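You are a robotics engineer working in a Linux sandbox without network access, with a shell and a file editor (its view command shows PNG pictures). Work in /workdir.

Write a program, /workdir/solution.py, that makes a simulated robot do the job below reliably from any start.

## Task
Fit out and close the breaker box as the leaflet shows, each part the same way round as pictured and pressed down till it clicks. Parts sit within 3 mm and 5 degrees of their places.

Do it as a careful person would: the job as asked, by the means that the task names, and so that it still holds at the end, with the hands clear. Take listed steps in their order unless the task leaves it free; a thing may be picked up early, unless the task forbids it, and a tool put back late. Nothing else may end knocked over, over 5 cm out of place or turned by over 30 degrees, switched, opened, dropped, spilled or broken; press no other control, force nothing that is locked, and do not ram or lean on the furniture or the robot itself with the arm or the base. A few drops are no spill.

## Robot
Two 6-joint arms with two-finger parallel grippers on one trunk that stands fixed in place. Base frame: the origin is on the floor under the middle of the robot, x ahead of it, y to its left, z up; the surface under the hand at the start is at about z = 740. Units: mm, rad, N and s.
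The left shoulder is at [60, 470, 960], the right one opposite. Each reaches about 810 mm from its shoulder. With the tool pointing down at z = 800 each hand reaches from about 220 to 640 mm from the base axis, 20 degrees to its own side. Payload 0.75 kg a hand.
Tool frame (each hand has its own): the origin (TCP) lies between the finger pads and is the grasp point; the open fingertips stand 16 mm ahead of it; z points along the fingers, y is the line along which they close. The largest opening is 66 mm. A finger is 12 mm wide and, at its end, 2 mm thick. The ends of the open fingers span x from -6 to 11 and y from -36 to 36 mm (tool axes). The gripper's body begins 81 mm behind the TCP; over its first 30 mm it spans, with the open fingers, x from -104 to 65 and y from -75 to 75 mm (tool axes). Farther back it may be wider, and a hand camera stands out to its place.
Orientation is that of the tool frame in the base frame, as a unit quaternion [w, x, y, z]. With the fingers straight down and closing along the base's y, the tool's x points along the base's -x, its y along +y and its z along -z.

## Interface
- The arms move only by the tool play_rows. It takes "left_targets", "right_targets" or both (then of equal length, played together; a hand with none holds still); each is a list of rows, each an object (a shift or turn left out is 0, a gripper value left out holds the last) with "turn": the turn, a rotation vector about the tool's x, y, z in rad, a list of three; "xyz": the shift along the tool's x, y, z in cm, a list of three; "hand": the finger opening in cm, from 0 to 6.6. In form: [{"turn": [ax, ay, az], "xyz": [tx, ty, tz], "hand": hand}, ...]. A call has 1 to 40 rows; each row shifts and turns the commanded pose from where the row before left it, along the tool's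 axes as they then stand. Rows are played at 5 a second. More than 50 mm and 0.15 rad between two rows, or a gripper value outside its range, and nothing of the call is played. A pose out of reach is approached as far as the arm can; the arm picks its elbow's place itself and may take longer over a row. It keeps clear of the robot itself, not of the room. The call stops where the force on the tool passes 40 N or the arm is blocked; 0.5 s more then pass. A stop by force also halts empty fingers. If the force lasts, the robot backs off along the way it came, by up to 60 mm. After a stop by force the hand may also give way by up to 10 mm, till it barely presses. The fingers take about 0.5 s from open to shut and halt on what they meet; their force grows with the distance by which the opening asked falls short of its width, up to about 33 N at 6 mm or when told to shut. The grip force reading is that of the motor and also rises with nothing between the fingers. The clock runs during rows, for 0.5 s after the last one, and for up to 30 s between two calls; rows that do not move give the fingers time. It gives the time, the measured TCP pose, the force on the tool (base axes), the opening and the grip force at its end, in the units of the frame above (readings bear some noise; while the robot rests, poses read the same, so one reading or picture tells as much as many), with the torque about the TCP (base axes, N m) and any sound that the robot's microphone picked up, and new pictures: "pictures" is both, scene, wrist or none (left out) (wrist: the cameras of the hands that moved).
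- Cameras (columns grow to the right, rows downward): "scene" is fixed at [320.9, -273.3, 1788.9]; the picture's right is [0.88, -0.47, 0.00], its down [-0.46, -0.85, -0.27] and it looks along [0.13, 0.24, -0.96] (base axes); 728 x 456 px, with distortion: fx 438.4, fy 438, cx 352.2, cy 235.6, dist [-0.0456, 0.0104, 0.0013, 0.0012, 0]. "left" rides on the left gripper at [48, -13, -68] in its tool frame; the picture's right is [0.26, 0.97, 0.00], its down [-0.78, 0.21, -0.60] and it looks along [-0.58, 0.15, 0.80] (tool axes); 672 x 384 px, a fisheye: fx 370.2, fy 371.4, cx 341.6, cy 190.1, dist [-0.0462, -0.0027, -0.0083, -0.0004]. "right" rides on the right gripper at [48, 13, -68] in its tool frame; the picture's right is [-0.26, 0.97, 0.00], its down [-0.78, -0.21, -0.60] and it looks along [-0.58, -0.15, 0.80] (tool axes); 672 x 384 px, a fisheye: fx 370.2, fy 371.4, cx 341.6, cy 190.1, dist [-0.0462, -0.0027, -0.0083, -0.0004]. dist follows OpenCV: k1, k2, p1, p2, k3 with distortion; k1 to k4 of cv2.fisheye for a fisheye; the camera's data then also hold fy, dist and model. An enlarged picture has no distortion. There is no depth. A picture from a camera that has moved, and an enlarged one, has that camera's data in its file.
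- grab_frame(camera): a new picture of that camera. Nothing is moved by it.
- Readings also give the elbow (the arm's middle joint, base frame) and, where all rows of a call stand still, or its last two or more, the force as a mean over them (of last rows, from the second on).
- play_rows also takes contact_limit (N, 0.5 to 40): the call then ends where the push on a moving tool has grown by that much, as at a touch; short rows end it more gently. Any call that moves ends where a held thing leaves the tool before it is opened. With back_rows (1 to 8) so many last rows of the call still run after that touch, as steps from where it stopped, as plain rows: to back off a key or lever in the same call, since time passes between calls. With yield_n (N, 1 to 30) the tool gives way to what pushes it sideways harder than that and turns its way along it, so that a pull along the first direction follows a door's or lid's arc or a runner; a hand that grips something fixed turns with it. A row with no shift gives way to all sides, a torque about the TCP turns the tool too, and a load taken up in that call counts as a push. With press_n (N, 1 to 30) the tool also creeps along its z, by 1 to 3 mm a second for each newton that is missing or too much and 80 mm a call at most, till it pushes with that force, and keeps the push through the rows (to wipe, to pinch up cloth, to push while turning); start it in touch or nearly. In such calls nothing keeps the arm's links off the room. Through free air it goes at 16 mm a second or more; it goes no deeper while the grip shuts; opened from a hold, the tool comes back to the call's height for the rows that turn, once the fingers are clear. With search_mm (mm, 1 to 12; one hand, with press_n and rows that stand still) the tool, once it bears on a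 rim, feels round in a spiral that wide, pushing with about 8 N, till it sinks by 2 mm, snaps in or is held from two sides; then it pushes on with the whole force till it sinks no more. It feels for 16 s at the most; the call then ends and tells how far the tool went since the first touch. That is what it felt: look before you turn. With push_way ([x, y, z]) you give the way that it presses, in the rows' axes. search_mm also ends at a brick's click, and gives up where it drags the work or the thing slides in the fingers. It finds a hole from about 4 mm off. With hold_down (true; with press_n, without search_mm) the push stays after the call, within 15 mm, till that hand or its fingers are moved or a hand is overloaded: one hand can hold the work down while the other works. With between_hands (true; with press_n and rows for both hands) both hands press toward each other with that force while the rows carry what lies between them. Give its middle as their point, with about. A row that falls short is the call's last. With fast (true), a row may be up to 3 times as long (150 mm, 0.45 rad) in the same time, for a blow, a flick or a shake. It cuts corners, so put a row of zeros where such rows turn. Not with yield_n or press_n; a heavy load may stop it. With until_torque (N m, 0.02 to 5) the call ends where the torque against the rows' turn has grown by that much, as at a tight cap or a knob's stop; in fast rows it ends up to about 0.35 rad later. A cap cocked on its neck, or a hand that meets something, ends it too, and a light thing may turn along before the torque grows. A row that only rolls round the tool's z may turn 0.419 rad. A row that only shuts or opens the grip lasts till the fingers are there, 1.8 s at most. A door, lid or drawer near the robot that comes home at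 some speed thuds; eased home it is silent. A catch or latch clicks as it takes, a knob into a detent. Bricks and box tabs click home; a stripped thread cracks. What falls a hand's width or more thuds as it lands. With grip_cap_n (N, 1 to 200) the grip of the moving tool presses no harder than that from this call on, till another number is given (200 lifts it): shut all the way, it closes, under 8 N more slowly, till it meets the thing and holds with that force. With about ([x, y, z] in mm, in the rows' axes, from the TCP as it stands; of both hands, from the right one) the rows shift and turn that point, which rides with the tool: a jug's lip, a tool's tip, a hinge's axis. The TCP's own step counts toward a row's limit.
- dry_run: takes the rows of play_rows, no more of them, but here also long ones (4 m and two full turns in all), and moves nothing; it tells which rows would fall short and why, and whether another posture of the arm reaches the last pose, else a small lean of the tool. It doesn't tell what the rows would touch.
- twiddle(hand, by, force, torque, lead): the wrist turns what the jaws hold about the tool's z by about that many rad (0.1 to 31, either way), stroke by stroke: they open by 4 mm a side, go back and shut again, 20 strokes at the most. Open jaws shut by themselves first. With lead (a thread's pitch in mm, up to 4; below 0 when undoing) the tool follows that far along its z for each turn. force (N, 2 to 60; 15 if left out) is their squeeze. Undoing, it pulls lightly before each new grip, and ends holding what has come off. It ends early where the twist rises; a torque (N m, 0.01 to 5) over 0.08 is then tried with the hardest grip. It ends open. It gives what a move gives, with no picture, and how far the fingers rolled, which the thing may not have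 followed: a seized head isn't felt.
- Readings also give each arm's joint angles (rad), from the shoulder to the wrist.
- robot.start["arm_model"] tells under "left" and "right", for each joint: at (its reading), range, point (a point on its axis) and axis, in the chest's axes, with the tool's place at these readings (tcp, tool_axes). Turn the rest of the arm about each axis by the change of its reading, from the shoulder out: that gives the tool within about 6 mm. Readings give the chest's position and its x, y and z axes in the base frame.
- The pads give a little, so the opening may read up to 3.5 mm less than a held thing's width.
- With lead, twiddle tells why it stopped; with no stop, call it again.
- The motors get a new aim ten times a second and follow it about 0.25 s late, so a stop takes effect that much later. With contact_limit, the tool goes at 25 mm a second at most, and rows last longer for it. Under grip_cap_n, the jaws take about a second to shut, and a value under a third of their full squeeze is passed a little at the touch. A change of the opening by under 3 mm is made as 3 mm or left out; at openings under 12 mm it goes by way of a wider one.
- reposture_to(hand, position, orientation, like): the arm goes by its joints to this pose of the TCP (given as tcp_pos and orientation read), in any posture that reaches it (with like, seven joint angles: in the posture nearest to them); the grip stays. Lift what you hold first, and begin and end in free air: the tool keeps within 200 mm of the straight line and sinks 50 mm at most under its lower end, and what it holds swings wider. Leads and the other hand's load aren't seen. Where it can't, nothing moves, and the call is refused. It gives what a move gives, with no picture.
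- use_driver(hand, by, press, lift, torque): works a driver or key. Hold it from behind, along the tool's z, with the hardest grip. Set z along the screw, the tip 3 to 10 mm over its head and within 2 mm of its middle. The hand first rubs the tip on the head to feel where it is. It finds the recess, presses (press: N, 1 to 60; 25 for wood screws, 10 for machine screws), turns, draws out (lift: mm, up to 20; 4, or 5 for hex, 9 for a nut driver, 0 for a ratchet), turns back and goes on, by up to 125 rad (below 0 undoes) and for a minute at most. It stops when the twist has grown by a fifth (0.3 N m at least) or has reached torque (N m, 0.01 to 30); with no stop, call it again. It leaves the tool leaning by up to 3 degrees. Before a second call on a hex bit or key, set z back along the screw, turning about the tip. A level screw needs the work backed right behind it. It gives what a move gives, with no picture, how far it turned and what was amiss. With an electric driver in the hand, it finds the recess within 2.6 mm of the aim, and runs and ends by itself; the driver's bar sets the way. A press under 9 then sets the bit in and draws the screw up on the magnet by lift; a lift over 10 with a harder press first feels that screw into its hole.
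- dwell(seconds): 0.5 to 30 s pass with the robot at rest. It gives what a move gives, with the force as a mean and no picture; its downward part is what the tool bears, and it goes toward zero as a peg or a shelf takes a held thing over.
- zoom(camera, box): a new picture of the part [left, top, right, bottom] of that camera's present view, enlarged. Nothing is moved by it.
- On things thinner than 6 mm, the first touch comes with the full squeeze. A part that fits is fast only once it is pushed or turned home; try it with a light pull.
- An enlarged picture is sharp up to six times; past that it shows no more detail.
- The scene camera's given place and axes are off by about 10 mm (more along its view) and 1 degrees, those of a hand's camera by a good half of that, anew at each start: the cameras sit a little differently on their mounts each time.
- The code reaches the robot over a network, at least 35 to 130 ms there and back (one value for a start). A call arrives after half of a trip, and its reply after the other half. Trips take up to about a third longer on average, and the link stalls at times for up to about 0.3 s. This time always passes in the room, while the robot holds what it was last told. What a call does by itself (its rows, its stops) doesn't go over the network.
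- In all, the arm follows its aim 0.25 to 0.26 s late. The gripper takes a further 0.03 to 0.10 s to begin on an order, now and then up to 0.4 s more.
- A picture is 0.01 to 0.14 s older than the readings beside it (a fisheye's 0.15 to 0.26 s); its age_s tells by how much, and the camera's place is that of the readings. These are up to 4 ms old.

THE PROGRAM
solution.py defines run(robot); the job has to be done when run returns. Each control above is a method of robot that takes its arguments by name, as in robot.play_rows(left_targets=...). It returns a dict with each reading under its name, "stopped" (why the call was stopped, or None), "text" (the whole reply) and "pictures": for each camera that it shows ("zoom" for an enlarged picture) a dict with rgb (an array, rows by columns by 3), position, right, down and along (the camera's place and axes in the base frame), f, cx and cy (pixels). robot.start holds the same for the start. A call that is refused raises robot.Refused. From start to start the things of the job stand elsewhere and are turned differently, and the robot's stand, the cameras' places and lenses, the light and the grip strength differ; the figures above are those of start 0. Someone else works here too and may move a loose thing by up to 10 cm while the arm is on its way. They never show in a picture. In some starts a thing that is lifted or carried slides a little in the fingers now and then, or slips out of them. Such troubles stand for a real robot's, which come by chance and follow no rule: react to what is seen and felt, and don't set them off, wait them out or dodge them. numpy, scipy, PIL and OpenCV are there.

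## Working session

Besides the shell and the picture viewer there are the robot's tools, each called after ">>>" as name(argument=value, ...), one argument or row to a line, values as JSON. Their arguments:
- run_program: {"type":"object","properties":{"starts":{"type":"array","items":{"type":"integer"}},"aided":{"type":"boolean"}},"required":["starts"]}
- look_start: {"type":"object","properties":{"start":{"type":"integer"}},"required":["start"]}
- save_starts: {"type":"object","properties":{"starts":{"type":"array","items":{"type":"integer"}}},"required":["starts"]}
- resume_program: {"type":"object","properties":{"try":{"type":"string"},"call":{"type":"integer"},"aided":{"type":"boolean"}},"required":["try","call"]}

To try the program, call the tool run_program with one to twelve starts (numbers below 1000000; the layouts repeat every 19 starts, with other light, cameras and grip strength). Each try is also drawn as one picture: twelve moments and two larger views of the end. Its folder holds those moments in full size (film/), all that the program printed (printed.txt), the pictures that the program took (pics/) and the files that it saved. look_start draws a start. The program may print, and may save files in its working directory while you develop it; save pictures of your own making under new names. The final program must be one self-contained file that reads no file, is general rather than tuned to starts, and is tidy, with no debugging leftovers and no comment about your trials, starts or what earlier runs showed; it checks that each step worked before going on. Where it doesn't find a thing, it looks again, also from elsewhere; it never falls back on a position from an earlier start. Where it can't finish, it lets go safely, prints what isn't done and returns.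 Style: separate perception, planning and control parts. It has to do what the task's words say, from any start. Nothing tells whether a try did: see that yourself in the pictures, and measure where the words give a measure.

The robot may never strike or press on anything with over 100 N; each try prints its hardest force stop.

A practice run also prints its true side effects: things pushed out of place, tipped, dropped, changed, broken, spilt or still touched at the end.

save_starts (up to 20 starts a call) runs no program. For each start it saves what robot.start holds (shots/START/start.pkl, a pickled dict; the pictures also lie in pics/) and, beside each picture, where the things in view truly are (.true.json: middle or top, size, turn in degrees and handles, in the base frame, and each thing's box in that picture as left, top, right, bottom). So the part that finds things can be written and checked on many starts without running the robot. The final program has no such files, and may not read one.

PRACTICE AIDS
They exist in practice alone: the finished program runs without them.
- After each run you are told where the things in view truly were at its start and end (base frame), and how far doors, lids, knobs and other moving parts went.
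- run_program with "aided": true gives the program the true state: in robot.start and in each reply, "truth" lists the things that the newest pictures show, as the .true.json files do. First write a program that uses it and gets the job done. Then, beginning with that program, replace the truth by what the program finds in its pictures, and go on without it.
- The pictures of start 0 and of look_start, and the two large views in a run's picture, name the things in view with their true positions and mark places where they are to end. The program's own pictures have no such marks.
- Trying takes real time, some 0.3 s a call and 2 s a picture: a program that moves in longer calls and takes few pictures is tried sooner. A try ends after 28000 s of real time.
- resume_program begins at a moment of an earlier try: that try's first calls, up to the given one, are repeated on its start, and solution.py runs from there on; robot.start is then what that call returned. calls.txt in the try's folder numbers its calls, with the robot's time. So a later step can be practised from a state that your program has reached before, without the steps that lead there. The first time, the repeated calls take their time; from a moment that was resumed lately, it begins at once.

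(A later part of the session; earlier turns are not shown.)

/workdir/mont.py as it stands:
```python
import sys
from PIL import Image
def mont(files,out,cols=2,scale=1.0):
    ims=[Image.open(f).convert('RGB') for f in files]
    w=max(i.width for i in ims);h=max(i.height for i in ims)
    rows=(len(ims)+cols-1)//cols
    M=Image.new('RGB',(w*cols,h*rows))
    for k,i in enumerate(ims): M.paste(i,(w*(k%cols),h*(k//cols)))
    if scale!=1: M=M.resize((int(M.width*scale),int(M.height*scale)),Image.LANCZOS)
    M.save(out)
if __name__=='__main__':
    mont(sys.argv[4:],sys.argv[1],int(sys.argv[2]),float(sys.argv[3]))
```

```bash
cd /workdir && cat src/j_job.py && cat tmp/views.py && cat mkdev.sh mk.sh
```

```text
# ======================================================================================
# The job
# ======================================================================================

class Job:
    """Works through the leaflet, and picks up the thread again after a setback."""

    ATTEMPTS = 10

    def __init__(self, robot):
        self.robot, self.scene = robot, Scene(robot)
        self.hands = Hands(self.scene)
        self.open_lines = dict.fromkeys(LEAFLET)  # each with the station at which it is to be done
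        self.handled, self.tried = set(), set()
        self.troubles = (Setback, robot.Refused, ValueError, IndexError, cv2.error)  # the last three: a useless picture

    def prepare(self):
        scene, arms = self.scene, [Arm(self.robot, name) for name in ('left', 'right')]
        for arm in arms:
            arm.stand_aside()
        if not any(scene.find_board() > 0.2 for _ in range(3)):
            raise Setback('the board is not to be seen')
        for arm in arms:
            arm.anchor(scene.robot_pose)
        scene.arms += arms
        scene.survey()
        for arm in arms:
            self.persist(self.hands.calibrate, arm)
        self.open_lines = plan_stations(scene)

    def carry(self, transfer, hold=None):
        """Takes a part, by way of other places if need be, till a hand holds it fit for a goal."""
        part = transfer.part
        self.handled.add(part)
        if not hold and (np.isinf(transfer.cost) or len(part.missed) > 2):
            try:
                self.hands.nudge(transfer)
            finally:
                self.scene.dismiss(part)
            raise Setback(f'the {part.shape.name} had to be pushed free')
        for _ in range(6):
            hold = hold or self.hands.pick(part, transfer)
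            place, final = transfer.put(hold)
            trace('put', final, place[:3, 3], place[2, :3])
            if final:
                return hold.arm, place
            self.hands.set_down(hold.arm, place)
            hold = None
        raise Setback(f'the {part.shape.name} cannot be turned the right way')

    def move_base(self, station):
        scene = self.scene
        for _ in range(3):
            scene.find_base()
            shift, turn = apart(scene.base.local, station)
            if shift < 2.5 and turn < 0.9 * DEG if station is STATIONS[0] else shift < 9 and turn < 4 * DEG:
                return
            for _ in scene.loose():
                if not (transfer := plan_clearing(scene, station, self.open_lines)):
                    break
                self.hands.set_down(*self.carry(transfer))
            self.hands.drag_base(station)
        raise Setback('the base does not go where it should')

    def get_ready(self, line):
        """Checks what lies where and brings the base within reach.  Returns the transfer for the line."""
        scene, shape = self.scene, line[0]
        if scene.strays(scene.overview()) or not scene.loose(shape):
            self.take_stock()
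        if not scene.loose(shape) or scene.missing(shape) and shape in self.tried:
            self.hands.search_for(shape)
        if not scene.loose(shape):
            raise Setback(f'no {shape.name} is to be seen')
        self.move_base(self.open_lines[line])
        transfer = plan_fitting(scene, line, scene.base.local)
        if np.isinf(transfer.cost) and (station := plan_other_station(scene, line)) is not None:
            self.open_lines[line] = station
            self.move_base(station)
            transfer = plan_fitting(scene, line, scene.base.local)
        return transfer

    def fit(self, transfer, place):
        part, shape, hold = transfer.part, transfer.shape, None
        self.tried.add(shape)
        if abs(part.local[2, 2]) < 0.7 and not part.refusals:
            part.local = min(part.local @ shape.twins, key=lambda placed: transfer.take(placed).cost)
        for _ in range(2):
            arm, goal = self.carry(transfer, hold)
            refusals = part.refusals
            if self.hands.insert(arm, Frame(shape.nearest(pose(place), goal), self.scene.base)):
                return
            if shape is not ENTRY or part.refusals == refusals:
                break
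            # A cable entry looks the same upside down, and only the missing click gives that away.
            part.local = part.gripped = part.local @ shape.twins[1]
            hold = Hold(arm, inv(part.local), arm.opening + 1, 0)
        part.missed.append(inv(part.local))
        raise Setback(f'the {shape.name} does not go home')

    def secure(self, part):
        """Presses on a part, and on any that has popped out, till all have clicked."""
        arms, fitted = self.scene.arms, self.scene.fitted()
        pops = [at for arm in arms for at in arm.pops]
        suspects = [part] + sorted(fitted if pops else [], key=lambda p: np.linalg.norm(pops - p.middle, axis=1).min())[:4]
        touches = [(p, spot) for p in suspects + [part] * bool(pops) for spot in PRESS_SPOTS.get(p.shape, MODULE_SPOTS)]
        while sum(arm.clicks for arm in arms) < len(fitted):
            if touches:
                self.hands.press_home(*touches.pop(0))
            elif part.fast:
                arms[0].clicks += 1
            else:
                part.attach(None)
                part.local = min(part.local @ part.shape.twins, key=lambda placed: placed[2, 2])
                self.handled.add(part)
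                raise Setback(f'the {part.shape.name} does not click')
        for arm in arms:
            arm.pops = []

    def do_line(self, line):
        place = line[1]
        while not self.scene.part_in(place):
            self.fit(self.get_ready(line), place)
        self.secure(self.scene.part_in(place))

    def free_hands(self):
        for arm in self.scene.arms:
            for _ in range(2):
                with contextlib.suppress(*self.troubles):
                    if not arm.at_rest:
                        self.hands.put_away(arm)
                    break
            else:
                trace('SETBACK giving up the load')
                self.hands.give_up(arm)

    def take_stock(self):
        self.free_hands()
        self.hands.rest()
        self.scene.find_base()
        self.scene.survey(self.handled)
        self.handled = set()

    def persist(self, step, *arguments):
        for attempt in range(self.ATTEMPTS):
            try:
                if attempt:
                    self.take_stock()
                return step(*arguments)
            except self.troubles as setback:
                print('Setback:', setback)
                trace('SETBACK', setback, '' if isinstance(setback, Setback) else 'CRASH ' + traceback.format_exc())
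        raise Setback('too many setbacks')

    def work(self):
        for line in list(self.open_lines):
            trace('=====', self, line[0].name)
            self.persist(self.do_line, line)
            del self.open_lines[line]

    def finish(self):
        """Puts the base back into its nest, sees that the cover has stayed on, and takes the hands clear."""
        self.move_base(STATIONS[0])
        if not self.open_lines and (cover := self.scene.part_in(dict(LEAFLET)[COVER])):
            self.secure(cover)
        self.hands.rest()

    def tidy_up(self):
        """Ends the job, done or not.  Returns whether the base is in its nest and the hands are clear."""
        trace('=====', self, 'nest')
        try:
            if self.open_lines:
                self.persist(self.free_hands)
            self.persist(self.finish)
            return True
        except Setback:
            with contextlib.suppress(*self.troubles):
                self.free_hands()
                self.hands.rest()
            return False


def run(robot):
    cv2.setNumThreads(1)
    job = Job(robot)
    try:
        job.prepare()
        job.work()
    except job.troubles as setback:
        print(f'Giving up: {setback}.')
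    tidy = not job.scene.arms or job.tidy_up()
    undone = [f'fitting the {shape.name}' for shape, place in LEAFLET
              if (shape, place) in job.open_lines or not job.scene.part_in(place)] + ['tidying up'] * (not tidy)
    print('Not done: ' + ', '.join(undone) if undone else 'The breaker box is fitted out and closed.')
from lib import *
import pickle,json,glob,os,re
from PIL import Image
np.set_printoptions(precision=2,suppress=True,linewidth=170)
def pics(run):
    calls=[i+1 for i,l in enumerate(open(f'runs/{run}/calls.txt')) if 'zoom' in l]
    fs=sorted(glob.glob(f'runs/{run}/pics/*_zoom.png'),key=lambda f:int(os.path.basename(f).split('_')[0]))
    return dict(zip(calls,fs))
def picture(f):
    j=json.load(open(f[:-3]+'json')); j['rgb']=np.array(Image.open(f).convert('RGB')); return j
SH={s.name:s for s in LARGEST_FIRST}
def restore(run,n,P=None):
    d=pickle.load(open(f'runs/{run}/s{n:04d}.pkl','rb')); P=P or pics(run)
    cam=Camera(d['cam']); cam.tint=d['tint']; v=View(picture(P[n]),cam)
    parts=[Part(SH[a],b) for a,b,c in d['parts']]
    bodies=[Frame(pose(),None,board_solids())]+parts+[Frame(t@pose(Y*s*o/2),None,finger_solids(s)) for t,o,_ in d['arms'] for s in(-1,1)]
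    return v,bodies,parts,d
import lib,sys,time
class U(pickle.Unpickler):
    def find_class(s,m,n):
        if n=='Spy' or 'Refused' in n: return type('Spy',(Exception,) if n!='Spy' else (),{})
        if n=='shape_named': return SH.get
        if m.startswith('<') or m in('solution','__main__'): return getattr(lib,n)
        return super().find_class(m,n)
def job(run,n): return U(open(f'runs/{run}/job{n}.pkl','rb')).load()
#!/bin/sh
./mk.sh; (echo "import os; os.environ['OPENBLAS_NUM_THREADS']='1'"; cat lib.py dev.py; echo "cv2.setNumThreads(1)"; [ -n "$1" ] && echo "RESUME='$1'") > solution.py; python3 -m pyflakes solution.py 2>/dev/null | head; python3 -c "import ast;ast.parse(open('solution.py').read())"
#!/bin/sh
cat src/[a-y]_*.py > lib.py
```

```bash
cd /workdir && cat src/b_models.py
```

```text
# ======================================================================================
# Models
# ======================================================================================

MAT, WOOD, PINE, WHITE, DARK, BLUE, GREEN, ORANGE, AMBER, RED, YELLOW, BRASS, GREY, SHADE, OTHER = range(15)


class Solid:
    """A convex piece of one material."""

    def __init__(self, vertices, material, traced=True):
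        self.vertices = np.array(vertices, float)
        self.material = material
        hull = ConvexHull(self.vertices)
        self.planes, face = np.unique(hull.equations.round(5), axis=0, return_inverse=True)
        face = face.ravel()
        edges = [sorted(set(hull.simplices[i]) & set(hull.simplices[j])) + [face[i], face[j]]
                 for i, others in enumerate(hull.neighbors) for j in others
                 if traced and face[i] < face[j]]
        self.edges = np.array([e for e in edges if np.linalg.norm(
            self.vertices[e[0]] - self.vertices[e[1]]) > 3], int).reshape(-1, 4)


def extents(x, y, z):
    """Lowest and highest corner of a block; a range is (from, to) or a half width."""
    return np.sort(np.array([(-r, r) if np.isscalar(r) else r for r in (x, y, z)], float), axis=1).T


def box(x, y, z, material, corner=0.0, traced=True):
    """A block, whose upright edges may be rounded."""
    low, high = extents(x, y, z)
    cuts = [corner * np.array([1 - np.cos(a), 1 - np.sin(a), 0]) for a in np.linspace(0, np.pi / 2, 4 if corner else 1)]
    return Solid([(low + high) / 2 + np.array(s) * ((high - low) / 2 - cut)
                  for s in itertools.product((-1, 1), repeat=3) for cut in cuts], material, traced)


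def frame_of(x, y, inner, outer, z, material):
    """Four walls round (x, y), given the half sizes of the hole and of the outside."""
    return [wall for s in (-1, 1) for wall in (
        box((x + s * inner[0], x + s * outer[0]), (y - outer[1], y + outer[1]), z, material),
        box((x - inner[0], x + inner[0]), (y + s * inner[1], y + s * outer[1]), z, material))]


STANDS = [(-65, 180 + 50 * i, 10) for i in range(5)] + [(75, 215, 19), (75, 345, 19)]  # x, y, half gap
BUSBAR_RAILS = np.array([-111, 0, 0])


def board_solids():
    solids = [box(159, 409, (-1, 0), MAT, corner=6), box(160, 410, (-8, -1), PINE, corner=6),
              box((-198, 195), (-560, 440), (-30, -8), WOOD, traced=False)]
    solids += frame_of(55, 0, (79, 121), (91, 133), (0, 4), PINE)
    for s in (-1, 1):
        solids += [box((x - 30, x + 30), (y + s * gap, y + s * (gap + 4)), (0, 8), PINE)
                   for x, y, gap in STANDS]
        solids.append(box(BUSBAR_RAILS[0] + s * np.array([1.5, 5.5]), 50, (0, 8), PINE))
    return solids


def base_solids():
    solids = [box(78, 120, (0, 3), WHITE, corner=5), box((75, 78), 116, (3, 24), WHITE),
              box((-78, -75), 116, (3, 6), WHITE), box((-78, -75), 46.5, (6, 24), WHITE),
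              box(20.8, (99.5, 107.1), (3, 37.8), YELLOW),
              box(13.5, (-108, 99.3), (3, 4), WHITE)]
    for s in (-1, 1):
        solids += [box(74, (s * 117, s * 120), (3, 24), WHITE),
                   box((-78, -75), (s * 73.5, s * 116), (6, 24), WHITE),
                   box((s * 12.5, s * 17.5), (-108, 99.3), (10, 11), WHITE),
                   box((s * 12.5, s * 13.5), (-108, 99.3), (4, 10), WHITE)]
        solids += [Solid([(t * 70 + a * w, s * 112 + b * w, z) for a in (-1, 1) for b in (-1, 1)
                          for w, z in ((4.5, 3), (4.5, 28), (1.5, 34))], WHITE) for t in (-1, 1)]
        solids += frame_of(58, s * 48, (6.5, 26.5), (9.5, 29.5), (3, 11), BLUE if s > 0 else GREEN)
    return solids


def module_solids(width, colour):
    w = width / 2 - 0.1
    return [box(41, w, (6, 38), WHITE), box(22.5, w, (38, 64), WHITE),
            box((-41, -18), w, (0, 6), WHITE), box((18, 41), w, (0, 6), WHITE),
            box((-17.2, 0.7), w - 2.1, (64, 64.1), DARK), box((-15.4, -7.5), w - 2.8, (64, 70.5), colour)]


def bar_solids(colour):
    return [box(5.85, 25.85, (0, 21.8), colour), box(4, 24, (21.8, 30), BRASS)]


def entry_solids():
    boss = [(x, 6.6 * np.cos(a), 9 + 6.6 * np.sin(a)) for x in (-6.9, 6.9) for a in np.arange(12) * 30 * DEG]
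    return ([box((s * 2.2, s * 6.8), 16.8, (0.2, 17.8), DARK) for s in (-1, 1)]
            + [box(2.2, 13, (0.2, 17.8), DARK), Solid(boss, GREY)])


def busbar_solids():
    return ([box((-3.9, 6.4), 52.9, (8, 14.9), ORANGE), box((-6.35, 2.35), 8.85, (14.9, 28.8), ORANGE)]
            + [box((0, 2), (y - 3, y + 3), (0, 8), ORANGE) for y in range(-45, 46, 18)])


def cover_solids():
    solids = frame_of(0, 0, (23, 99.1), (72, 114), (42, 45), WHITE)
    for s in (-1, 1):
        solids += [box((s * 72, s * 78), 115, (42, 45), WHITE), box(73, (s * 114, s * 120), (42, 45), WHITE),
                   box((s * 75, s * 78), 115, (0, 42), WHITE), box(73, (s * 117, s * 120), (0, 42), WHITE),
                   box((s * 59.7, s * 67.3), 34.7, (45, 60), WHITE)]
        solids += [box((t * 68, t * 78), (s * 110, s * 120), (0, 45), WHITE, corner=4.9) for t in (-1, 1)]
    return solids + [box((-39.5, -26.5), 99.6, (45, 45.1), YELLOW)]


def plate_solids():
    return [box(24.8, 8.8, (3, 11.8), WHITE), box(22.4, 8.4, (0, 3), WHITE)]


TIP = np.array([2.7, 0, 14])  # where the fingers pinch, in the tool's frame


def finger_solids(side):
    """A finger, lofted through sections (z, x from and to, y from and to); it shuts at y = 0."""
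    sections = ((16.5, -2.3, 7.7, 0.3, 2), (-15, -13.4, 13.9, 3.3, 16.3),
                (-48, -25, 21, 6.5, 31), (-81, -25, 21, 6.5, 31))
    rings = [[(x, side * y, s[0]) for x in s[1:3] for y in s[3:]] for s in sections]
    return [Solid(np.vstack(rings[:2]), DARK), Solid(np.vstack(rings[1:]), DARK, traced=False)]


def prism(outline, y, material=OTHER):
    """An outline in x and z, drawn out between two values of y."""
    return Solid([(x, end, z) for x, z in outline for end in y], material, traced=False)


def gripper_solids():
    """Rail, the two cameras, housing and wrist."""
    return [box(22, 75, (-104, -77), OTHER, traced=False),
            prism([(-100, -98), (-111, -120), (-70, -139), (-20, -133), (-20, -112), (-63, -114)], (-22, 22)),
            prism([(20, -84), (54, -67), (65, -80), (52, -93), (20, -93)], (-25, 25)),
            box((-39, 22), 25, (-133, -88), OTHER, traced=False), box(36, 36, (-235, -133), OTHER, traced=False)]


def scatter_points(solid, density):
    """Points spread evenly over a solid, their normals, and the area that each stands for."""
    hull = ConvexHull(solid.vertices)
    a, b, c = solid.vertices[hull.simplices].transpose(1, 0, 2)
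    areas = np.linalg.norm(np.cross(b - a, c - a), axis=1) / 2
    count = int(areas.sum() * density) + 1
    at = (np.arange(count) + 0.5) * areas.sum() / count
    face = np.searchsorted(np.cumsum(areas), at)
    u = np.sqrt((np.cumsum(areas)[face] - at) / areas[face])[:, None]
    v = (np.arange(count) * 0.618034 + 0.5)[:, None] % 1
    return (a[face] + u * ((1 - v) * (b - a)[face] + v * (c - a)[face]), hull.equations[face, :3],
            np.full(count, areas.sum() / count))


def pierced(solid, origins, directions):
    """For each origin and direction: whether that ray meets the solid."""
    slope = directions @ solid.planes[:, :3].T + 1e-9
    t = -(origins @ solid.planes[:, :3].T + solid.planes[:, 3])[:, None] / slope
    return np.where(slope < 0, t, 0).max(-1) < np.where(slope < 0, 1e9, t).min(-1)


def within_solids(points, solids, margin):
    """For each set of points: whether any lies in the box round one of the solids."""
    inside = False
    for solid in solids:
        low, high = solid.vertices.min(0) - margin, solid.vertices.max(0) + margin
        inside = inside | np.all([(c > a) & (c < b) for c, a, b in zip(points, low, high)], axis=0).any(1)
    return inside


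def sphere(count):
    z, angle = np.linspace(-1, 1, 2 * count + 1)[1::2], np.arange(count) * 2.399963
    return np.c_[np.sqrt(1 - z * z) * np.cos(angle), np.sqrt(1 - z * z) * np.sin(angle), z]


SIGHT_LINES = sphere(150)
RESTS = np.array([rot(v * 90 * DEG) for v in (0 * X, X, -X, Y, -Y, 2 * X)]).round()
UPRIGHT, ON_SIDE, ON_FACE, UPSIDE_DOWN = [0], [1, 2], [3, 4], [5]
SLANTS = np.array([rot(X * a * DEG) @ rot(v * 90 * DEG) for a in range(45, 360, 90) for v in (0 * X, Y, Z)])
YAWS = np.array([rot(Z * a * DEG) for a in range(0, 360, 30)])


def distinct_turns(rests, twins):
    kept = []
    for turn in (YAWS @ rests[:, None]).reshape(-1, 3, 3):
        if not any(abs(k @ twins[:, :3, :3] - turn).max((1, 2)).min() < 0.01 for k in kept):
            kept.append(turn)
    return np.array(kept)


class Shape:
    """A kind of part.

    mark is the material by which it is told.  A grip is the axis along which the fingers shut and
    the block that they pinch.  parks are the rests in which it may be put down, twins the half
    turns that leave its look as it is, and swaps those of them in which it also fits.
    """

    def __init__(self, name, solids, mark, grips, parks, twins=(), rests=range(6)):
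        self.name, self.solids, self.grips = name, solids, grips
        self.material, self.mark = solids[0].material, mark
        vertices = np.vstack([s.vertices for s in solids])
        self.corners = vertices[ConvexHull(vertices).vertices]
        self.low, self.high = vertices.min(0), vertices.max(0)
        self.middle, self.radius = (self.low + self.high) / 2, np.linalg.norm(self.high - self.low) / 2
        self.twins = np.array([pose(self.middle, rot(axis * np.pi)) @ pose(-self.middle) for axis in (0 * Z, *twins)])
        self.swaps = self.twins[self.twins[:, 2, 2] > 0]
        self.turns, self.parks = distinct_turns(RESTS[list(rests)], self.twins), distinct_turns(RESTS[parks], self.swaps)
        self.slants = distinct_turns(SLANTS, self.twins) if len(rests) > 1 else self.turns
        self.ups = RESTS[UPRIGHT + parks, 2] @ self.twins[:, :3, :3]
        self.sample_faces()
        self.sample_edges()
        self.skin = np.vstack([self.corners, self.edge_points])

    def oddness(self, poses):
        """How far each pose is from the rests in which such a part mostly lies."""
        overturned = -(poses[:, 2, :3] @ self.twins[:, :3, 2].T).max(1)
        return 1 - (poses[:, 2, :3] @ self.ups.reshape(-1, 3).T).max(1).clip(0, 1) + 0.5 * overturned.clip(0, 1)

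    def upright(self, placed):
        """The pose with its z turned up, and its middle and the bearing of its x left as they are."""
        return pose(apply(placed, self.middle), rot(Z * np.arctan2(placed[1, 0], placed[0, 0]))) @ pose(-self.middle)

    def hidden(self, points, directions):
        return np.any([pierced(s, points, directions) for s in self.solids], axis=0).T

    def sample_faces(self):
        """Points on the surface, and for each line of sight the share that each has in what shows."""
        areas = np.array([ConvexHull(s.vertices).area for s in self.solids])
        materials = np.array([s.material for s in self.solids])
        self.areas = np.bincount(materials, areas)
        stress = np.where(materials == self.material, 1, max(1, 0.16 * areas.sum() / self.areas[self.mark]))
        density = (200 + 4 * self.radius) / (areas @ stress)
        patches = [scatter_points(s, k * density) for s, k in zip(self.solids, stress)]
        source = np.repeat(np.arange(len(areas)), [len(p[0]) for p in patches])
        points, normals, weights = map(np.concatenate, zip(*patches))
        seen = ~self.hidden(points + 0.05 * normals, SIGHT_LINES) | (abs(SIGHT_LINES @ normals.T) < 0.05)
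        outside = seen.mean(0) > 0.1
        self.points, self.normals, self.materials = points[outside], normals[outside], materials[source[outside]]
        self.exposure = np.float32(seen * weights * stress[source])[:, outside]
        self.exposure /= (self.exposure * np.maximum(SIGHT_LINES @ self.normals.T, 0)).sum(1).mean()

    def sample_edges(self):
        """Points on the edges, and for each line of sight the share that each has in the outline."""
        rows, spacing = [], 2 + self.radius / 8
        for solid in (s for s in self.solids if s.material != GREY):
            low, high = solid.vertices.min(0), solid.vertices.max(0)
            for axis, a, b in itertools.product(range(3), (-1, 1), (-1, 1)):
                out, along, count = np.roll([0, a, b], axis), np.eye(3)[axis], round((high - low)[axis] / spacing)
                rows += [((low + high + (out + t * along) * (high - low)) / 2, along, out)
                         for t in np.linspace(-1, 1, 2 * count + 1)[1::2]]
        points, along, out = np.array(rows).transpose(1, 0, 2)
        front, back = (~self.hidden(points + 0.05 * out, way * SIGHT_LINES) for way in (1, -1))
        sharp = (front & back).mean(0) > 0.08
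        self.edge_points, self.edge_axes = points[sharp], along[sharp].argmax(1)
        self.edge_exposure = np.float32(front * (0.3 + 0.7 * back))[:, sharp]
        self.edge_exposure /= self.edge_exposure.sum(1, keepdims=True)

    def nearest(self, placed, like):
        """Of the poses in which the part looks as placed, the one most like the given."""
        return min(placed @ self.twins, key=lambda p: apart(p, like)[1])


def grip(axis, x, y, z):
    return axis, extents(x, y, z)


def module(name, width, colour):
    w = width / 2 - 0.1
    grips = [grip(axis, 22.5, w, (38, 64)) for axis in (0, 1)] + [grip(1, 30, w, (6, 38))]
    return Shape(name, module_solids(width, colour), colour,
                 grips + [grip(2, x, w, (0, 38)) for x in ((-41, -25), (25, 41))], UPRIGHT + ON_SIDE)


def bar(name, colour):
    grips = [grip(0, 6, 14, (4, 22)), grip(0, 6, 14, (12, 22)), grip(1, 6, 26, (4, 22)), grip(2, 4, 14, (0, 30))]
    return Shape(name, bar_solids(colour), colour, grips, UPRIGHT + ON_FACE, [Z])


BASE = Shape('base', base_solids(), YELLOW, [grip(0, (-78, -75), 40, (8, 24))], UPRIGHT, rests=UPRIGHT)
COVER = Shape('cover', cover_solids(), YELLOW,
              [grip(0, x, 20, (45, 60)) for x in ((-67.5, -59.5), (59.5, 67.5))], UPRIGHT, rests=UPRIGHT)
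MAIN_SWITCH, SAFETY_SWITCH = module('main switch', 36, RED), module('safety switch', 36, BLUE)
ORANGE_BREAKER, GREEN_BREAKER, BLACK_BREAKER = (
    module(name + ' breaker', 18, colour) for name, colour in (('orange', AMBER), ('green', GREEN), ('black', DARK)))
NEUTRAL_BAR, EARTH_BAR = bar('neutral bar', BLUE), bar('earth bar', GREEN)
BUSBAR = Shape('busbar', busbar_solids(), ORANGE,
               [grip(axis, (-6.5, 2.5), 9, (15, 29)) for axis in (0, 1)] + [grip(0, (-4.5, 6.5), 14, (8, 15))], ON_FACE)
BUSBAR_WAYS = pose(1.25 * X, YAWS[::6]) @ pose(-1.25 * X)
PLATE = Shape('blanking plate', plate_solids(), WHITE,
              [grip(0, 25, 8.8, (4, 12)), grip(1, 14, 8.8, (4, 12)), grip(2, 14, 8, (0, 12))],
              UPRIGHT + ON_SIDE + UPSIDE_DOWN, [Z])
ENTRY = Shape('cable entry', entry_solids(), DARK,
              [grip(0, 7, 10, (0, 18)), grip(1, 7, 17, (0, 18)), grip(2, 7, 10, (0, 18))],
              UPRIGHT + ON_FACE + UPSIDE_DOWN, [X, Y, Z])

# The leaflet: each part, in the order of fitting, with its place in the base.
LEAFLET = ([(ENTRY, (-76.5, y, 6)) for y in (60, -60)]
           + [(NEUTRAL_BAR, (58, 48, 3)), (EARTH_BAR, (58, -48, 3)), (MAIN_SWITCH, (0, 81, 5)), (SAFETY_SWITCH, (0, 45, 5))]
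           + [(shape, (0, 18 - 18 * i, 5))
              for i, shape in enumerate([ORANGE_BREAKER] + 2 * [BLACK_BREAKER] + 2 * [GREEN_BREAKER])]
           + [(BUSBAR, (-35, -9, 35)), (COVER, (0, 0, 24)), (PLATE, (0, -72, 66)), (PLATE, (0, -90, 66))])
LARGEST_FIRST = [BASE, COVER, MAIN_SWITCH, SAFETY_SWITCH, ORANGE_BREAKER, GREEN_BREAKER, BLACK_BREAKER,
                 BUSBAR, NEUTRAL_BAR, EARTH_BAR, ENTRY, PLATE]
NEST = pose([55, 0, 0])

# Where a part is lined up before it enters its seat, and where a fingertip may press on it.
LEAD_INS = {ENTRY: (0, 0, 22), NEUTRAL_BAR: (0, 0, 12), EARTH_BAR: (0, 0, 12), BUSBAR: (0, 0, 12),
            COVER: (0, 0, 15), PLATE: (0, -4, 6)}
PRESS_SPOTS = {ENTRY: [(0, 0, 18)], NEUTRAL_BAR: [(0, 0, 30)], EARTH_BAR: [(0, 0, 30)], BUSBAR: [(-2, 0, 29)],
               COVER: [(-36, 0, 45), (36, 0, 45), (-36, 70, 45), (-36, -70, 45)], PLATE: [(0, 0, 12), (8, 0, 12)]}
MODULE_LEAD_IN, MODULE_SPOTS = (0, -5, 10), [(10, 0, 64)]
FIRST_PUSHES = {COVER: 10, PLATE: 26}

# Where a part is aimed, try by try.  One in the row clicks only right against its neighbour.
BIASES = np.array([(0, 0, 0), (-0.5, 0, 0), (0.5, 0, 0), (-1, 0, 0)])
ROW_BIASES = np.array([(0, 0.5, 0), (0, 2, 0), (-0.5, 0, 0), (0.5, 3.5, 0)])
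PLATE_BIASES = np.array([(0, 0.4, 0), (-0.5, 0.8, 0), (0.5, 0, 0), (-1, 0.4, 0)])
```

```bash
cd /workdir && cat dev.py && ls runs | tail -30 && grep -nE "=====|SETBACK|lying|carrying|  fit" runs/050_start198/log.txt | sed -n 1,200p | grep -nE -A40 "safety" | tail -60; df -h /workdir | tail -1
```

```text
# development harness: logs calls, keeps pictures
import pickle, time, os, sys, copyreg, traceback, resource
np.set_printoptions(precision=1,suppress=True,linewidth=200,legacy='1.25')
LOG=open('log.txt','w'); DEV={}; TIMES={}; T0=time.time()
def log(*a): print(*a,file=LOG,flush=True)
class Spy:
    KNOWN=('tcp_pos','orientation','contact_force','mean force','moment','gripper_width','grasp_force','joint angles','elbow','chest','joints allow','stops so far')
    def __init__(s,robot): s.r=robot; s.start=robot.start; s.Refused=robot.Refused; s.n=0; s.truth=robot.start.get('truth'); s.last=robot.start; s.b=s.truth and ([np.array(t['centre'])-((0,0,0) if 'board' in t['name'] else (55,0,19)) for t in s.truth if 'breaker box' in t['name']]+[np.array(t['centre'])-(-65,280,35) for t in s.truth if 'orange' in t['name']]+[np.zeros(3)])[0]
    def __getstate__(s): return dict(n=s.n,truth=s.truth,b=s.b)
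    def __setstate__(s,d): s.__dict__.update(d)
    def __getattr__(s,k):
        if k.startswith('_') or k=='r': raise AttributeError(k)
        def f(**kw):
            t=time.time(); r=getattr(s.r,k)(**kw); s.n+=1; TIMES[k]=TIMES.get(k,0)+np.array([1,time.time()-t])
            if r.get('truth'): s.truth=r['truth']
            if k not in('zoom','grab_frame'):
                s.last=r; odd=[l for l in r['text'].split('\n')[1:] if not any(w in l.split(':')[0] for w in s.KNOWN)]
                if odd or r['stopped']: log('   !!',s.n,odd,r['stopped'])
            if os.path.exists('STOP') or os.path.exists('/workdir/STOP'): raise SystemError('stopped by hand')
            return r
        return f
def overlay(view,bodies,traced=None,spacing=5,flip=True):
    im=view.rgb.copy(); o=view.outline(bodies,traced or bodies,spacing)
    if len(o):
        for p in view.pixels(o.in_camera()): cv2.circle(im,(int(round(p[0]*16)),int(round(p[1]*16))),10,(255,0,255),-1,cv2.LINE_AA,4)
    return im[::-1,::-1] if flip else im
def shape_named(n): return [s for s in LARGEST_FIRST if s.name==n][0]
def picklable():
    import types; m=types.ModuleType(__name__); m.__dict__.update(globals()); sys.modules[__name__]=m; copyreg.pickle(Shape,lambda s:(shape_named,(s.name,)))
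def fmt(a):
    R=DEV['robot']
    if isinstance(a,(float,np.floating)): return f'{a:.2f}'
    if isinstance(a,Part):
        s=f'<{a.shape.name[:7]} {a.middle.round(0)} t{np.arccos(np.clip(a.world[2,2],-1,1))/DEG:.0f}'; T=[t for t in R.truth or [] if a.shape.name.split()[0] in t['name']]
        if T:
            t=min(T,key=lambda t:np.linalg.norm(t['centre']-R.b-a.middle)); s+=f"/{t['tilt']:.0f} err {a.middle-t['centre']+R.b}"
            if t['tilt']<20: s+=' dy%.0f'%((np.arctan2(a.world[1,0],a.world[0,0])/DEG-t['yaw'])%180-90)
        return s+'>'
    if isinstance(a,View):
        sc=DEV['job'].scene; cv2.imwrite(f'v{R.n:04d}.jpg',overlay(a,sc.bodies())[...,::-1])
        pickle.dump(dict(cam=a.camera.world,tint=a.camera.tint,parts=[(p.shape.name,p.world,p.parent is not None) for p in sc.parts],arms=[(m.tool,m.opening,m.camera is a.camera) for m in sc.arms]),open(f's{R.n:04d}.pkl','wb')); return f'v{R.n}'
    if isinstance(a,Job):
        pickle.dump(a,open(f'job{R.n}.pkl','wb')); return f"t={R.last['t']:.0f} real={time.time()-T0:.0f} cpu={time.process_time():.0f} mem={resource.getrusage(0).ru_maxrss//1024}"
    if isinstance(a,tuple): return ' '.join(map(fmt,a))
    return str(a)
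def trace(*a):
    if not str(a[0]).startswith('lead'): log(DEV['robot'].n,*map(fmt,a))
RESUME=None
JL=open('joints.txt','w'); real_send=Arm.send
def send(s,aims,opening=None,still=0):
    q0,a0=s.q,s.aim
    try: real_send(s,aims,opening,still)
    finally: print(s.robot.n,s.side,sys._getframe(2).f_code.co_name,len(aims),still,int(s.load is not None),*['%.4f'%v for v in np.r_[q0,a0,s.aim,s.q,s.force]],file=JL,flush=True)
Arm.send=send
real_run=run; real_init=Job.__init__
def init(s,robot): DEV['job']=s; real_init(s,robot)
Job.__init__=init
def run(robot):
    picklable()
    try:
        if RESUME:
            job=DEV['job']=pickle.load(open('/workdir/runs/'+RESUME,'rb')); R=DEV['robot']=job.robot; R.r=robot; R.last=R.start=robot.start; R.Refused=robot.Refused
            job.work(); job.tidy_up()
        else:
            R=DEV['robot']=Spy(robot); real_run(R)
    except Exception: log(traceback.format_exc()); print('CRASH')
    log('END',TIMES)
045_start1027
045_start1044
045_start1106
045_start1139
045_start159
045_start181
045_start182
045_start183
046_start184
046_start185
046_start186
046_start187
046_start188
046_start189
046_start190
046_start191
046_start192
046_start193
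048_start191
049_start191
050_start191
050_start194
050_start195
050_start196
050_start197
050_start198
050_start199
050_start200
050_start201
050_start202
97:563:641 ===== t=980 real=1021 cpu=51 mem=266 safety switch
98-567:648   fit [0.9 0.9] [0. 0.] [1. 1.] [0.9 1. ] 0.50
99:568:648   lying <safety  [169. 199.  16.] t100/99 err [-0.1 -0.5  0.1]> v648 left 38.00 11.53
100:576:656   carrying <safety  [169. 200.  44.] t100/99 err [-0.3 -0.5  0.6]> v656
101:582:662   carrying <safety  [ -79. -186.   26.] t90/89 err [-0.5 -0.4 -0. ]> v662
102-591:676   fit [0.9] [0.2] [1.] [1.] 0.57
103:592:676   lying <safety  [ -79. -188.   18.] t92/90 err [ 0.1  0.1 -0.1]> v676 right 45.00 6.18
104:601:687   carrying <safety  [ -77. -187.   46.] t90/90 err [ 0.4 -0.6  0.2]> v687
105:607:691   carrying <safety  [ -81. -189.   27.] t90/89 err [ 0.2 -0.7  0.4]> v691
106-616:705   fit [0.9] [0.1] [0.8] [1.] 0.38
107:617:705   lying <safety  [ -79. -187.   18.] t91/90 err [-0.1 -0.4 -0.1]> v705 left 45.00 2.73
108-622:710 SETBACK the fingers were held up 
109-625:726   fit [0.9] [0.2] [1.] [1.] 0.50
110-626:727   fit [0.6] [0.9] [0.9] [1.] 0.47
111-631:734   fit [0.9 0.9] [0.2 0.2] [1. 1.] [1. 1.] 0.50
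112:632:734   lying <safety  [ -79. -187.   18.] t90/90 err [-0.2 -0.4 -0.2]> v734 left 45.00 3.92
113:640:743   carrying <safety  [ -80. -185.   43.] t90/90 err [ 0.5 -0.  -0.4]> v743
114:646:748   carrying <safety  [-55.  40. 120.] t3/3 err [-0.5 -1.   0.3] dy0> v748
115:650:752   carrying <safety  [-56.  44.  54.] t3/4 err [-0.2 -0.6 -0.5] dy-1> v752
116-661:764 ===== t=1190 real=1210 cpu=59 mem=266 orange breaker
117-665:771   fit [0.8 0.9] [0.6 0.9] [0.8 0.9] [0.8 1. ] 0.51
118-666:771   lying <orange  [-65. 280.  36.] t1/0 err [-0.1 -0.   0.6] dy0> v771 left 45.00 0.73
119-675:779   carrying <orange  [-63. 279.  65.] t0/0 err [-0.1 -0.6  0.3] dy-0> v779
120-681:783   carrying <orange  [-55.  12. 120.] t3/3 err [-0.1 -0.6  0.1] dy-0> v783
121-685:787   carrying <orange  [-53.  17.  57.] t4/3 err [-0.2 -0.3 -0.5] dy-0> v787
122-694:798 ===== t=1228 real=1254 cpu=62 mem=266 black breaker
123-698:805   fit [1.  0.9] [1.  0.9] [1. 1.] [0.9 0.9] 0.58
124-699:805   lying <black b [-65. 380.  35.] t0/0 err [0.  0.  0.4] dy-0> v805 left 45.00 0.77
125-708:813   carrying <black b [-64. 380.  65.] t1/0 err [ 0.7 -0.1 -0.9] dy-0> v813
126-714:817   carrying <black b [-54.  -6. 121.] t4/4 err [-0.3 -0.4 -0.9] dy-0> v817
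127-718:821   carrying <black b [-54.  -3.  57.] t4/3 err [-0.5 -1.  -1. ] dy-0> v821
128-729:832 ===== t=1273 real=1304 cpu=64 mem=266 black breaker
129-733:839   fit [1.  0.9] [1. 1.] [0.9 0.9] [0.8 0.9] 0.59
130-734:839   lying <black b [-65. 230.  35.] t0/0 err [-0.   0.1  0.5] dy-0> v839 left 45.00 1.55
131-742:846   carrying <black b [-64. 230.  65.] t1/0 err [-0.2 -0.  -0.8] dy-0> v846
132-748:850   carrying <black b [-54. -25. 118.] t3/3 err [-0.1 -0.  -0.7] dy1> v850
133-752:856   carrying <black b [-53. -22.  56.] t4/3 err [ 0.  -0.5 -1. ] dy1> v856
134-761:866 ===== t=1311 real=1350 cpu=67 mem=266 green breaker
135-765:874   fit [0.9 1. ] [0.8 0.9] [0.5 0.9] [0.9 0.9] 0.47
136-766:874   lying <green b [-65. 180.  36.] t0/0 err [ 0.1 -0.1  0.7] dy-0> v874 left 45.00 1.81
137-775:882   carrying <green b [-64. 179.  66.] t0/0 err [ 0.7 -1.  -0.1] dy-0> v882
138-781:886   carrying <green b [-53. -43. 120.] t3/3 err [ 0.2 -0.6  0.7] dy-1> v886
139-785:890   carrying <green b [-51. -38.  56.] t4/3 err [ 0.5 -0.4 -0.7] dy-0> v890
140-802:905 ===== t=1359 real=1403 cpu=69 mem=266 green breaker
141-806:912   fit [0.9 0.9] [0.8 0.9] [0.6 0.9] [0.9 0.9] 0.51
142-807:912   lying <green b [-65. 330.  36.] t1/0 err [ 0.  -0.1  0.7] dy0> v912 left 45.00 3.45
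143-816:920   carrying <green b [-64. 330.  66.] t1/0 err [-0.3 -0.4 -0.1] dy-0> v920
144-822:924   carrying <green b [-52. -61. 114.] t4/4 err [ 0.1 -0.6 -0. ] dy0> v924
145-825:927   carrying <green b [-52. -60. 122.] t3/3 err [ 0.3 -0.7  0.5] dy-1> v927
146-829:931   carrying <green b [-52. -55.  55.] t3/3 err [ 0.6 -0.4 -0.4] dy-0> v931
147-840:942 ===== t=1402 real=1451 cpu=72 mem=266 busbar
148-844:950   fit [0.9 0.6] [0.8 0.9] [0.8 0.9] [0.9 1. ] 0.47
149-846:950   lying <busbar [-131.  205.    7.] t88/90 err [ 0.2 -0.5  1. ]> v950 left 18.00 0.63
150-856:960   carrying <busbar [-131.  205.   38.] t88/90 err [0.8 0.4 0.7]> v960
151-863:967   carrying <busbar [-87.  -8.  69.] t3/5 err [-0.1 -0.4 -0. ] dy0> v967
152-885:989   carrying <busbar [-89.  -8.  73.] t2/5 err [ 0.  -1.1 -0.8] dy-1> v989
153-889:993   carrying <busbar [-88.  -7.  70.] t4/5 err [-0.3 -0.6 -1.3] dy-1> v993
154-906:1012   carrying <busbar [-90.  -8.  73.] t3/6 err [-0.5 -0.6 -2. ] dy-1> v1012
155-910:1015   carrying <busbar [-92.  -6.  73.] t3/5 err [ 0.2 -1.1 -1.2] dy-1> v1015
/dev/vda        252G   29G   53G  35% /
```

```bash
cd /workdir && python3 mont.py tmp/m.png 3 0.7 runs/050_start198/v0648.jpg runs/050_start198/v0662.jpg runs/050_start198/v0676.jpg runs/050_start198/v0705.jpg runs/050_start198/v0748.jpg runs/050_start198/v0787.jpg; ls runs/050_start198/pics | wc -l; for r in runs/04[2-9]* runs/050*; do echo -n "$r:$(ls $r/pics 2>/dev/null| wc -l)/$(ls $r/s0*.pkl 2>/dev/null | wc -l) "; done; cat src/a_geometry.py
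```

```text
798
runs/042_start1060:314/95 runs/042_start1070:326/87 runs/042_start1078:358/108 runs/042_start1097:372/110 runs/042_start1108:282/82 runs/042_start1144:422/104 runs/042_start1161:328/98 runs/042_start159:402/93 runs/043_start159:2540/65 runs/043_start162:372/108 runs/043_start163:360/107 runs/043_start164:494/106 runs/043_start165:388/112 runs/043_start166:322/105 runs/043_start167:408/99 runs/043_start168:460/109 runs/043_start169:368/106 runs/043_start170:398/108 runs/043_start171:412/108 runs/044_start159:1904/91 runs/044_start172:432/89 runs/044_start173:334/102 runs/044_start174:350/108 runs/044_start175:292/88 runs/044_start176:366/105 runs/044_start177:280/83 runs/044_start178:276/82 runs/044_start179:450/112 runs/044_start180:404/106 runs/045_start1027:426/106 runs/045_start1044:388/112 runs/045_start1106:288/86 runs/045_start1139:378/108 runs/045_start159:1028/86 runs/045_start181:506/104 runs/045_start182:526/111 runs/045_start183:432/106 runs/046_start184:352/0 runs/046_start185:368/0 runs/046_start186:312/0 runs/046_start187:578/0 runs/046_start188:342/0 runs/046_start189:378/0 runs/046_start190:384/0 runs/046_start191:1184/0 runs/046_start192:342/0 runs/046_start193:458/0 runs/048_start191:74/7 runs/049_start191:122/28 runs/050_start191:386/118 runs/050_start194:340/106 runs/050_start195:440/122 runs/050_start196:412/112 runs/050_start197:308/96 runs/050_start198:798/112 runs/050_start199:438/109 runs/050_start200:342/102 runs/050_start201:378/107 runs/050_start202:436/107 """Fits out and closes the breaker box.

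Sections: geometry, models, kinematics, perception, planning, control, the job.
Lengths are in mm.  Unless said otherwise, poses are 4x4 matrices in the board's frame:
origin in the middle of its top, x away from the robot, y to the left, z up.
"""
import contextlib
import functools
import itertools
from typing import NamedTuple

import cv2
import numpy as np
from scipy.linalg import block_diag
from scipy.ndimage import maximum_filter1d
from scipy.spatial import ConvexHull, KDTree
from scipy.spatial.transform import Rotation

# ======================================================================================
# Geometry
# ======================================================================================

DEG = np.pi / 180
X, Y, Z = np.eye(3)


def unit(v):
    v = np.asarray(v, float)
    return v / (np.linalg.norm(v, axis=-1, keepdims=True) + 1e-12)


def skew(v):
    return np.array([[0, -v[2], v[1]], [v[2], 0, -v[0]], [-v[1], v[0], 0]], float)


def rot(vector):
    """Rotation matrix of a rotation vector."""
    return cv2.Rodrigues(np.asarray(vector, float))[0]


def rotvec(matrix):
    return Rotation.from_matrix(matrix[:3, :3]).as_rotvec()


def pose(position=(0, 0, 0), rotation=np.eye(3)):
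    """One pose, or an array of them."""
    result = np.zeros(np.broadcast_shapes(np.shape(position)[:-1], np.shape(rotation)[:-2]) + (4, 4))
    result[..., :3, :3], result[..., :3, 3], result[..., 3, 3] = rotation, position, 1
    return result


def inv(a):
    return pose(-a[:3, :3].T @ a[:3, 3], a[:3, :3].T)


def apply(a, points):
    return np.asarray(points, float) @ a[:3, :3].T + a[:3, 3]


def apply_all(poses, points):
    """The points as each of the poses carries them: x, y and z, each indexed by pose and point."""
    rows = np.float32(poses[:, :3]).transpose(1, 0, 2).reshape(-1, 4)
    return (rows @ np.float32(np.c_[points, np.ones(len(points))].T)).reshape(3, len(poses), len(points))


def shifted(a, offset):
    return pose(a[..., :3, 3] + offset, a[..., :3, :3])


def nudged(a, step):
    """The pose moved by (shift, rotation vector), both in its own axes."""
    return a @ pose(step[:3], rot(step[3:]))


def difference(a, b):
    """The step for which nudged(a, step) is b."""
    d = inv(a) @ b
    return np.concatenate([d[:3, 3], rotvec(d)])


def apart(a, b):
    """Distance and angle between two poses."""
    d = difference(a, b)
    return np.linalg.norm(d[:3]), np.linalg.norm(d[3:])


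def between(a, b, share):
    return nudged(a, difference(a, b) * share)


def adjoint(a):
    """Carries a small step given in the frame a into the frame in which a is given."""
    result = np.zeros((6, 6))
    result[:3, :3] = result[3:, 3:] = a[:3, :3]
    result[:3, 3:] = skew(a[:3, 3]) @ a[:3, :3]
    return result


def spread(shift, turn):
    """Covariance of a step from its standard deviations (mm, degrees; one or three each)."""
    return np.diag(np.concatenate([np.ones(3) * shift, np.ones(3) * turn * DEG]) ** 2)
```

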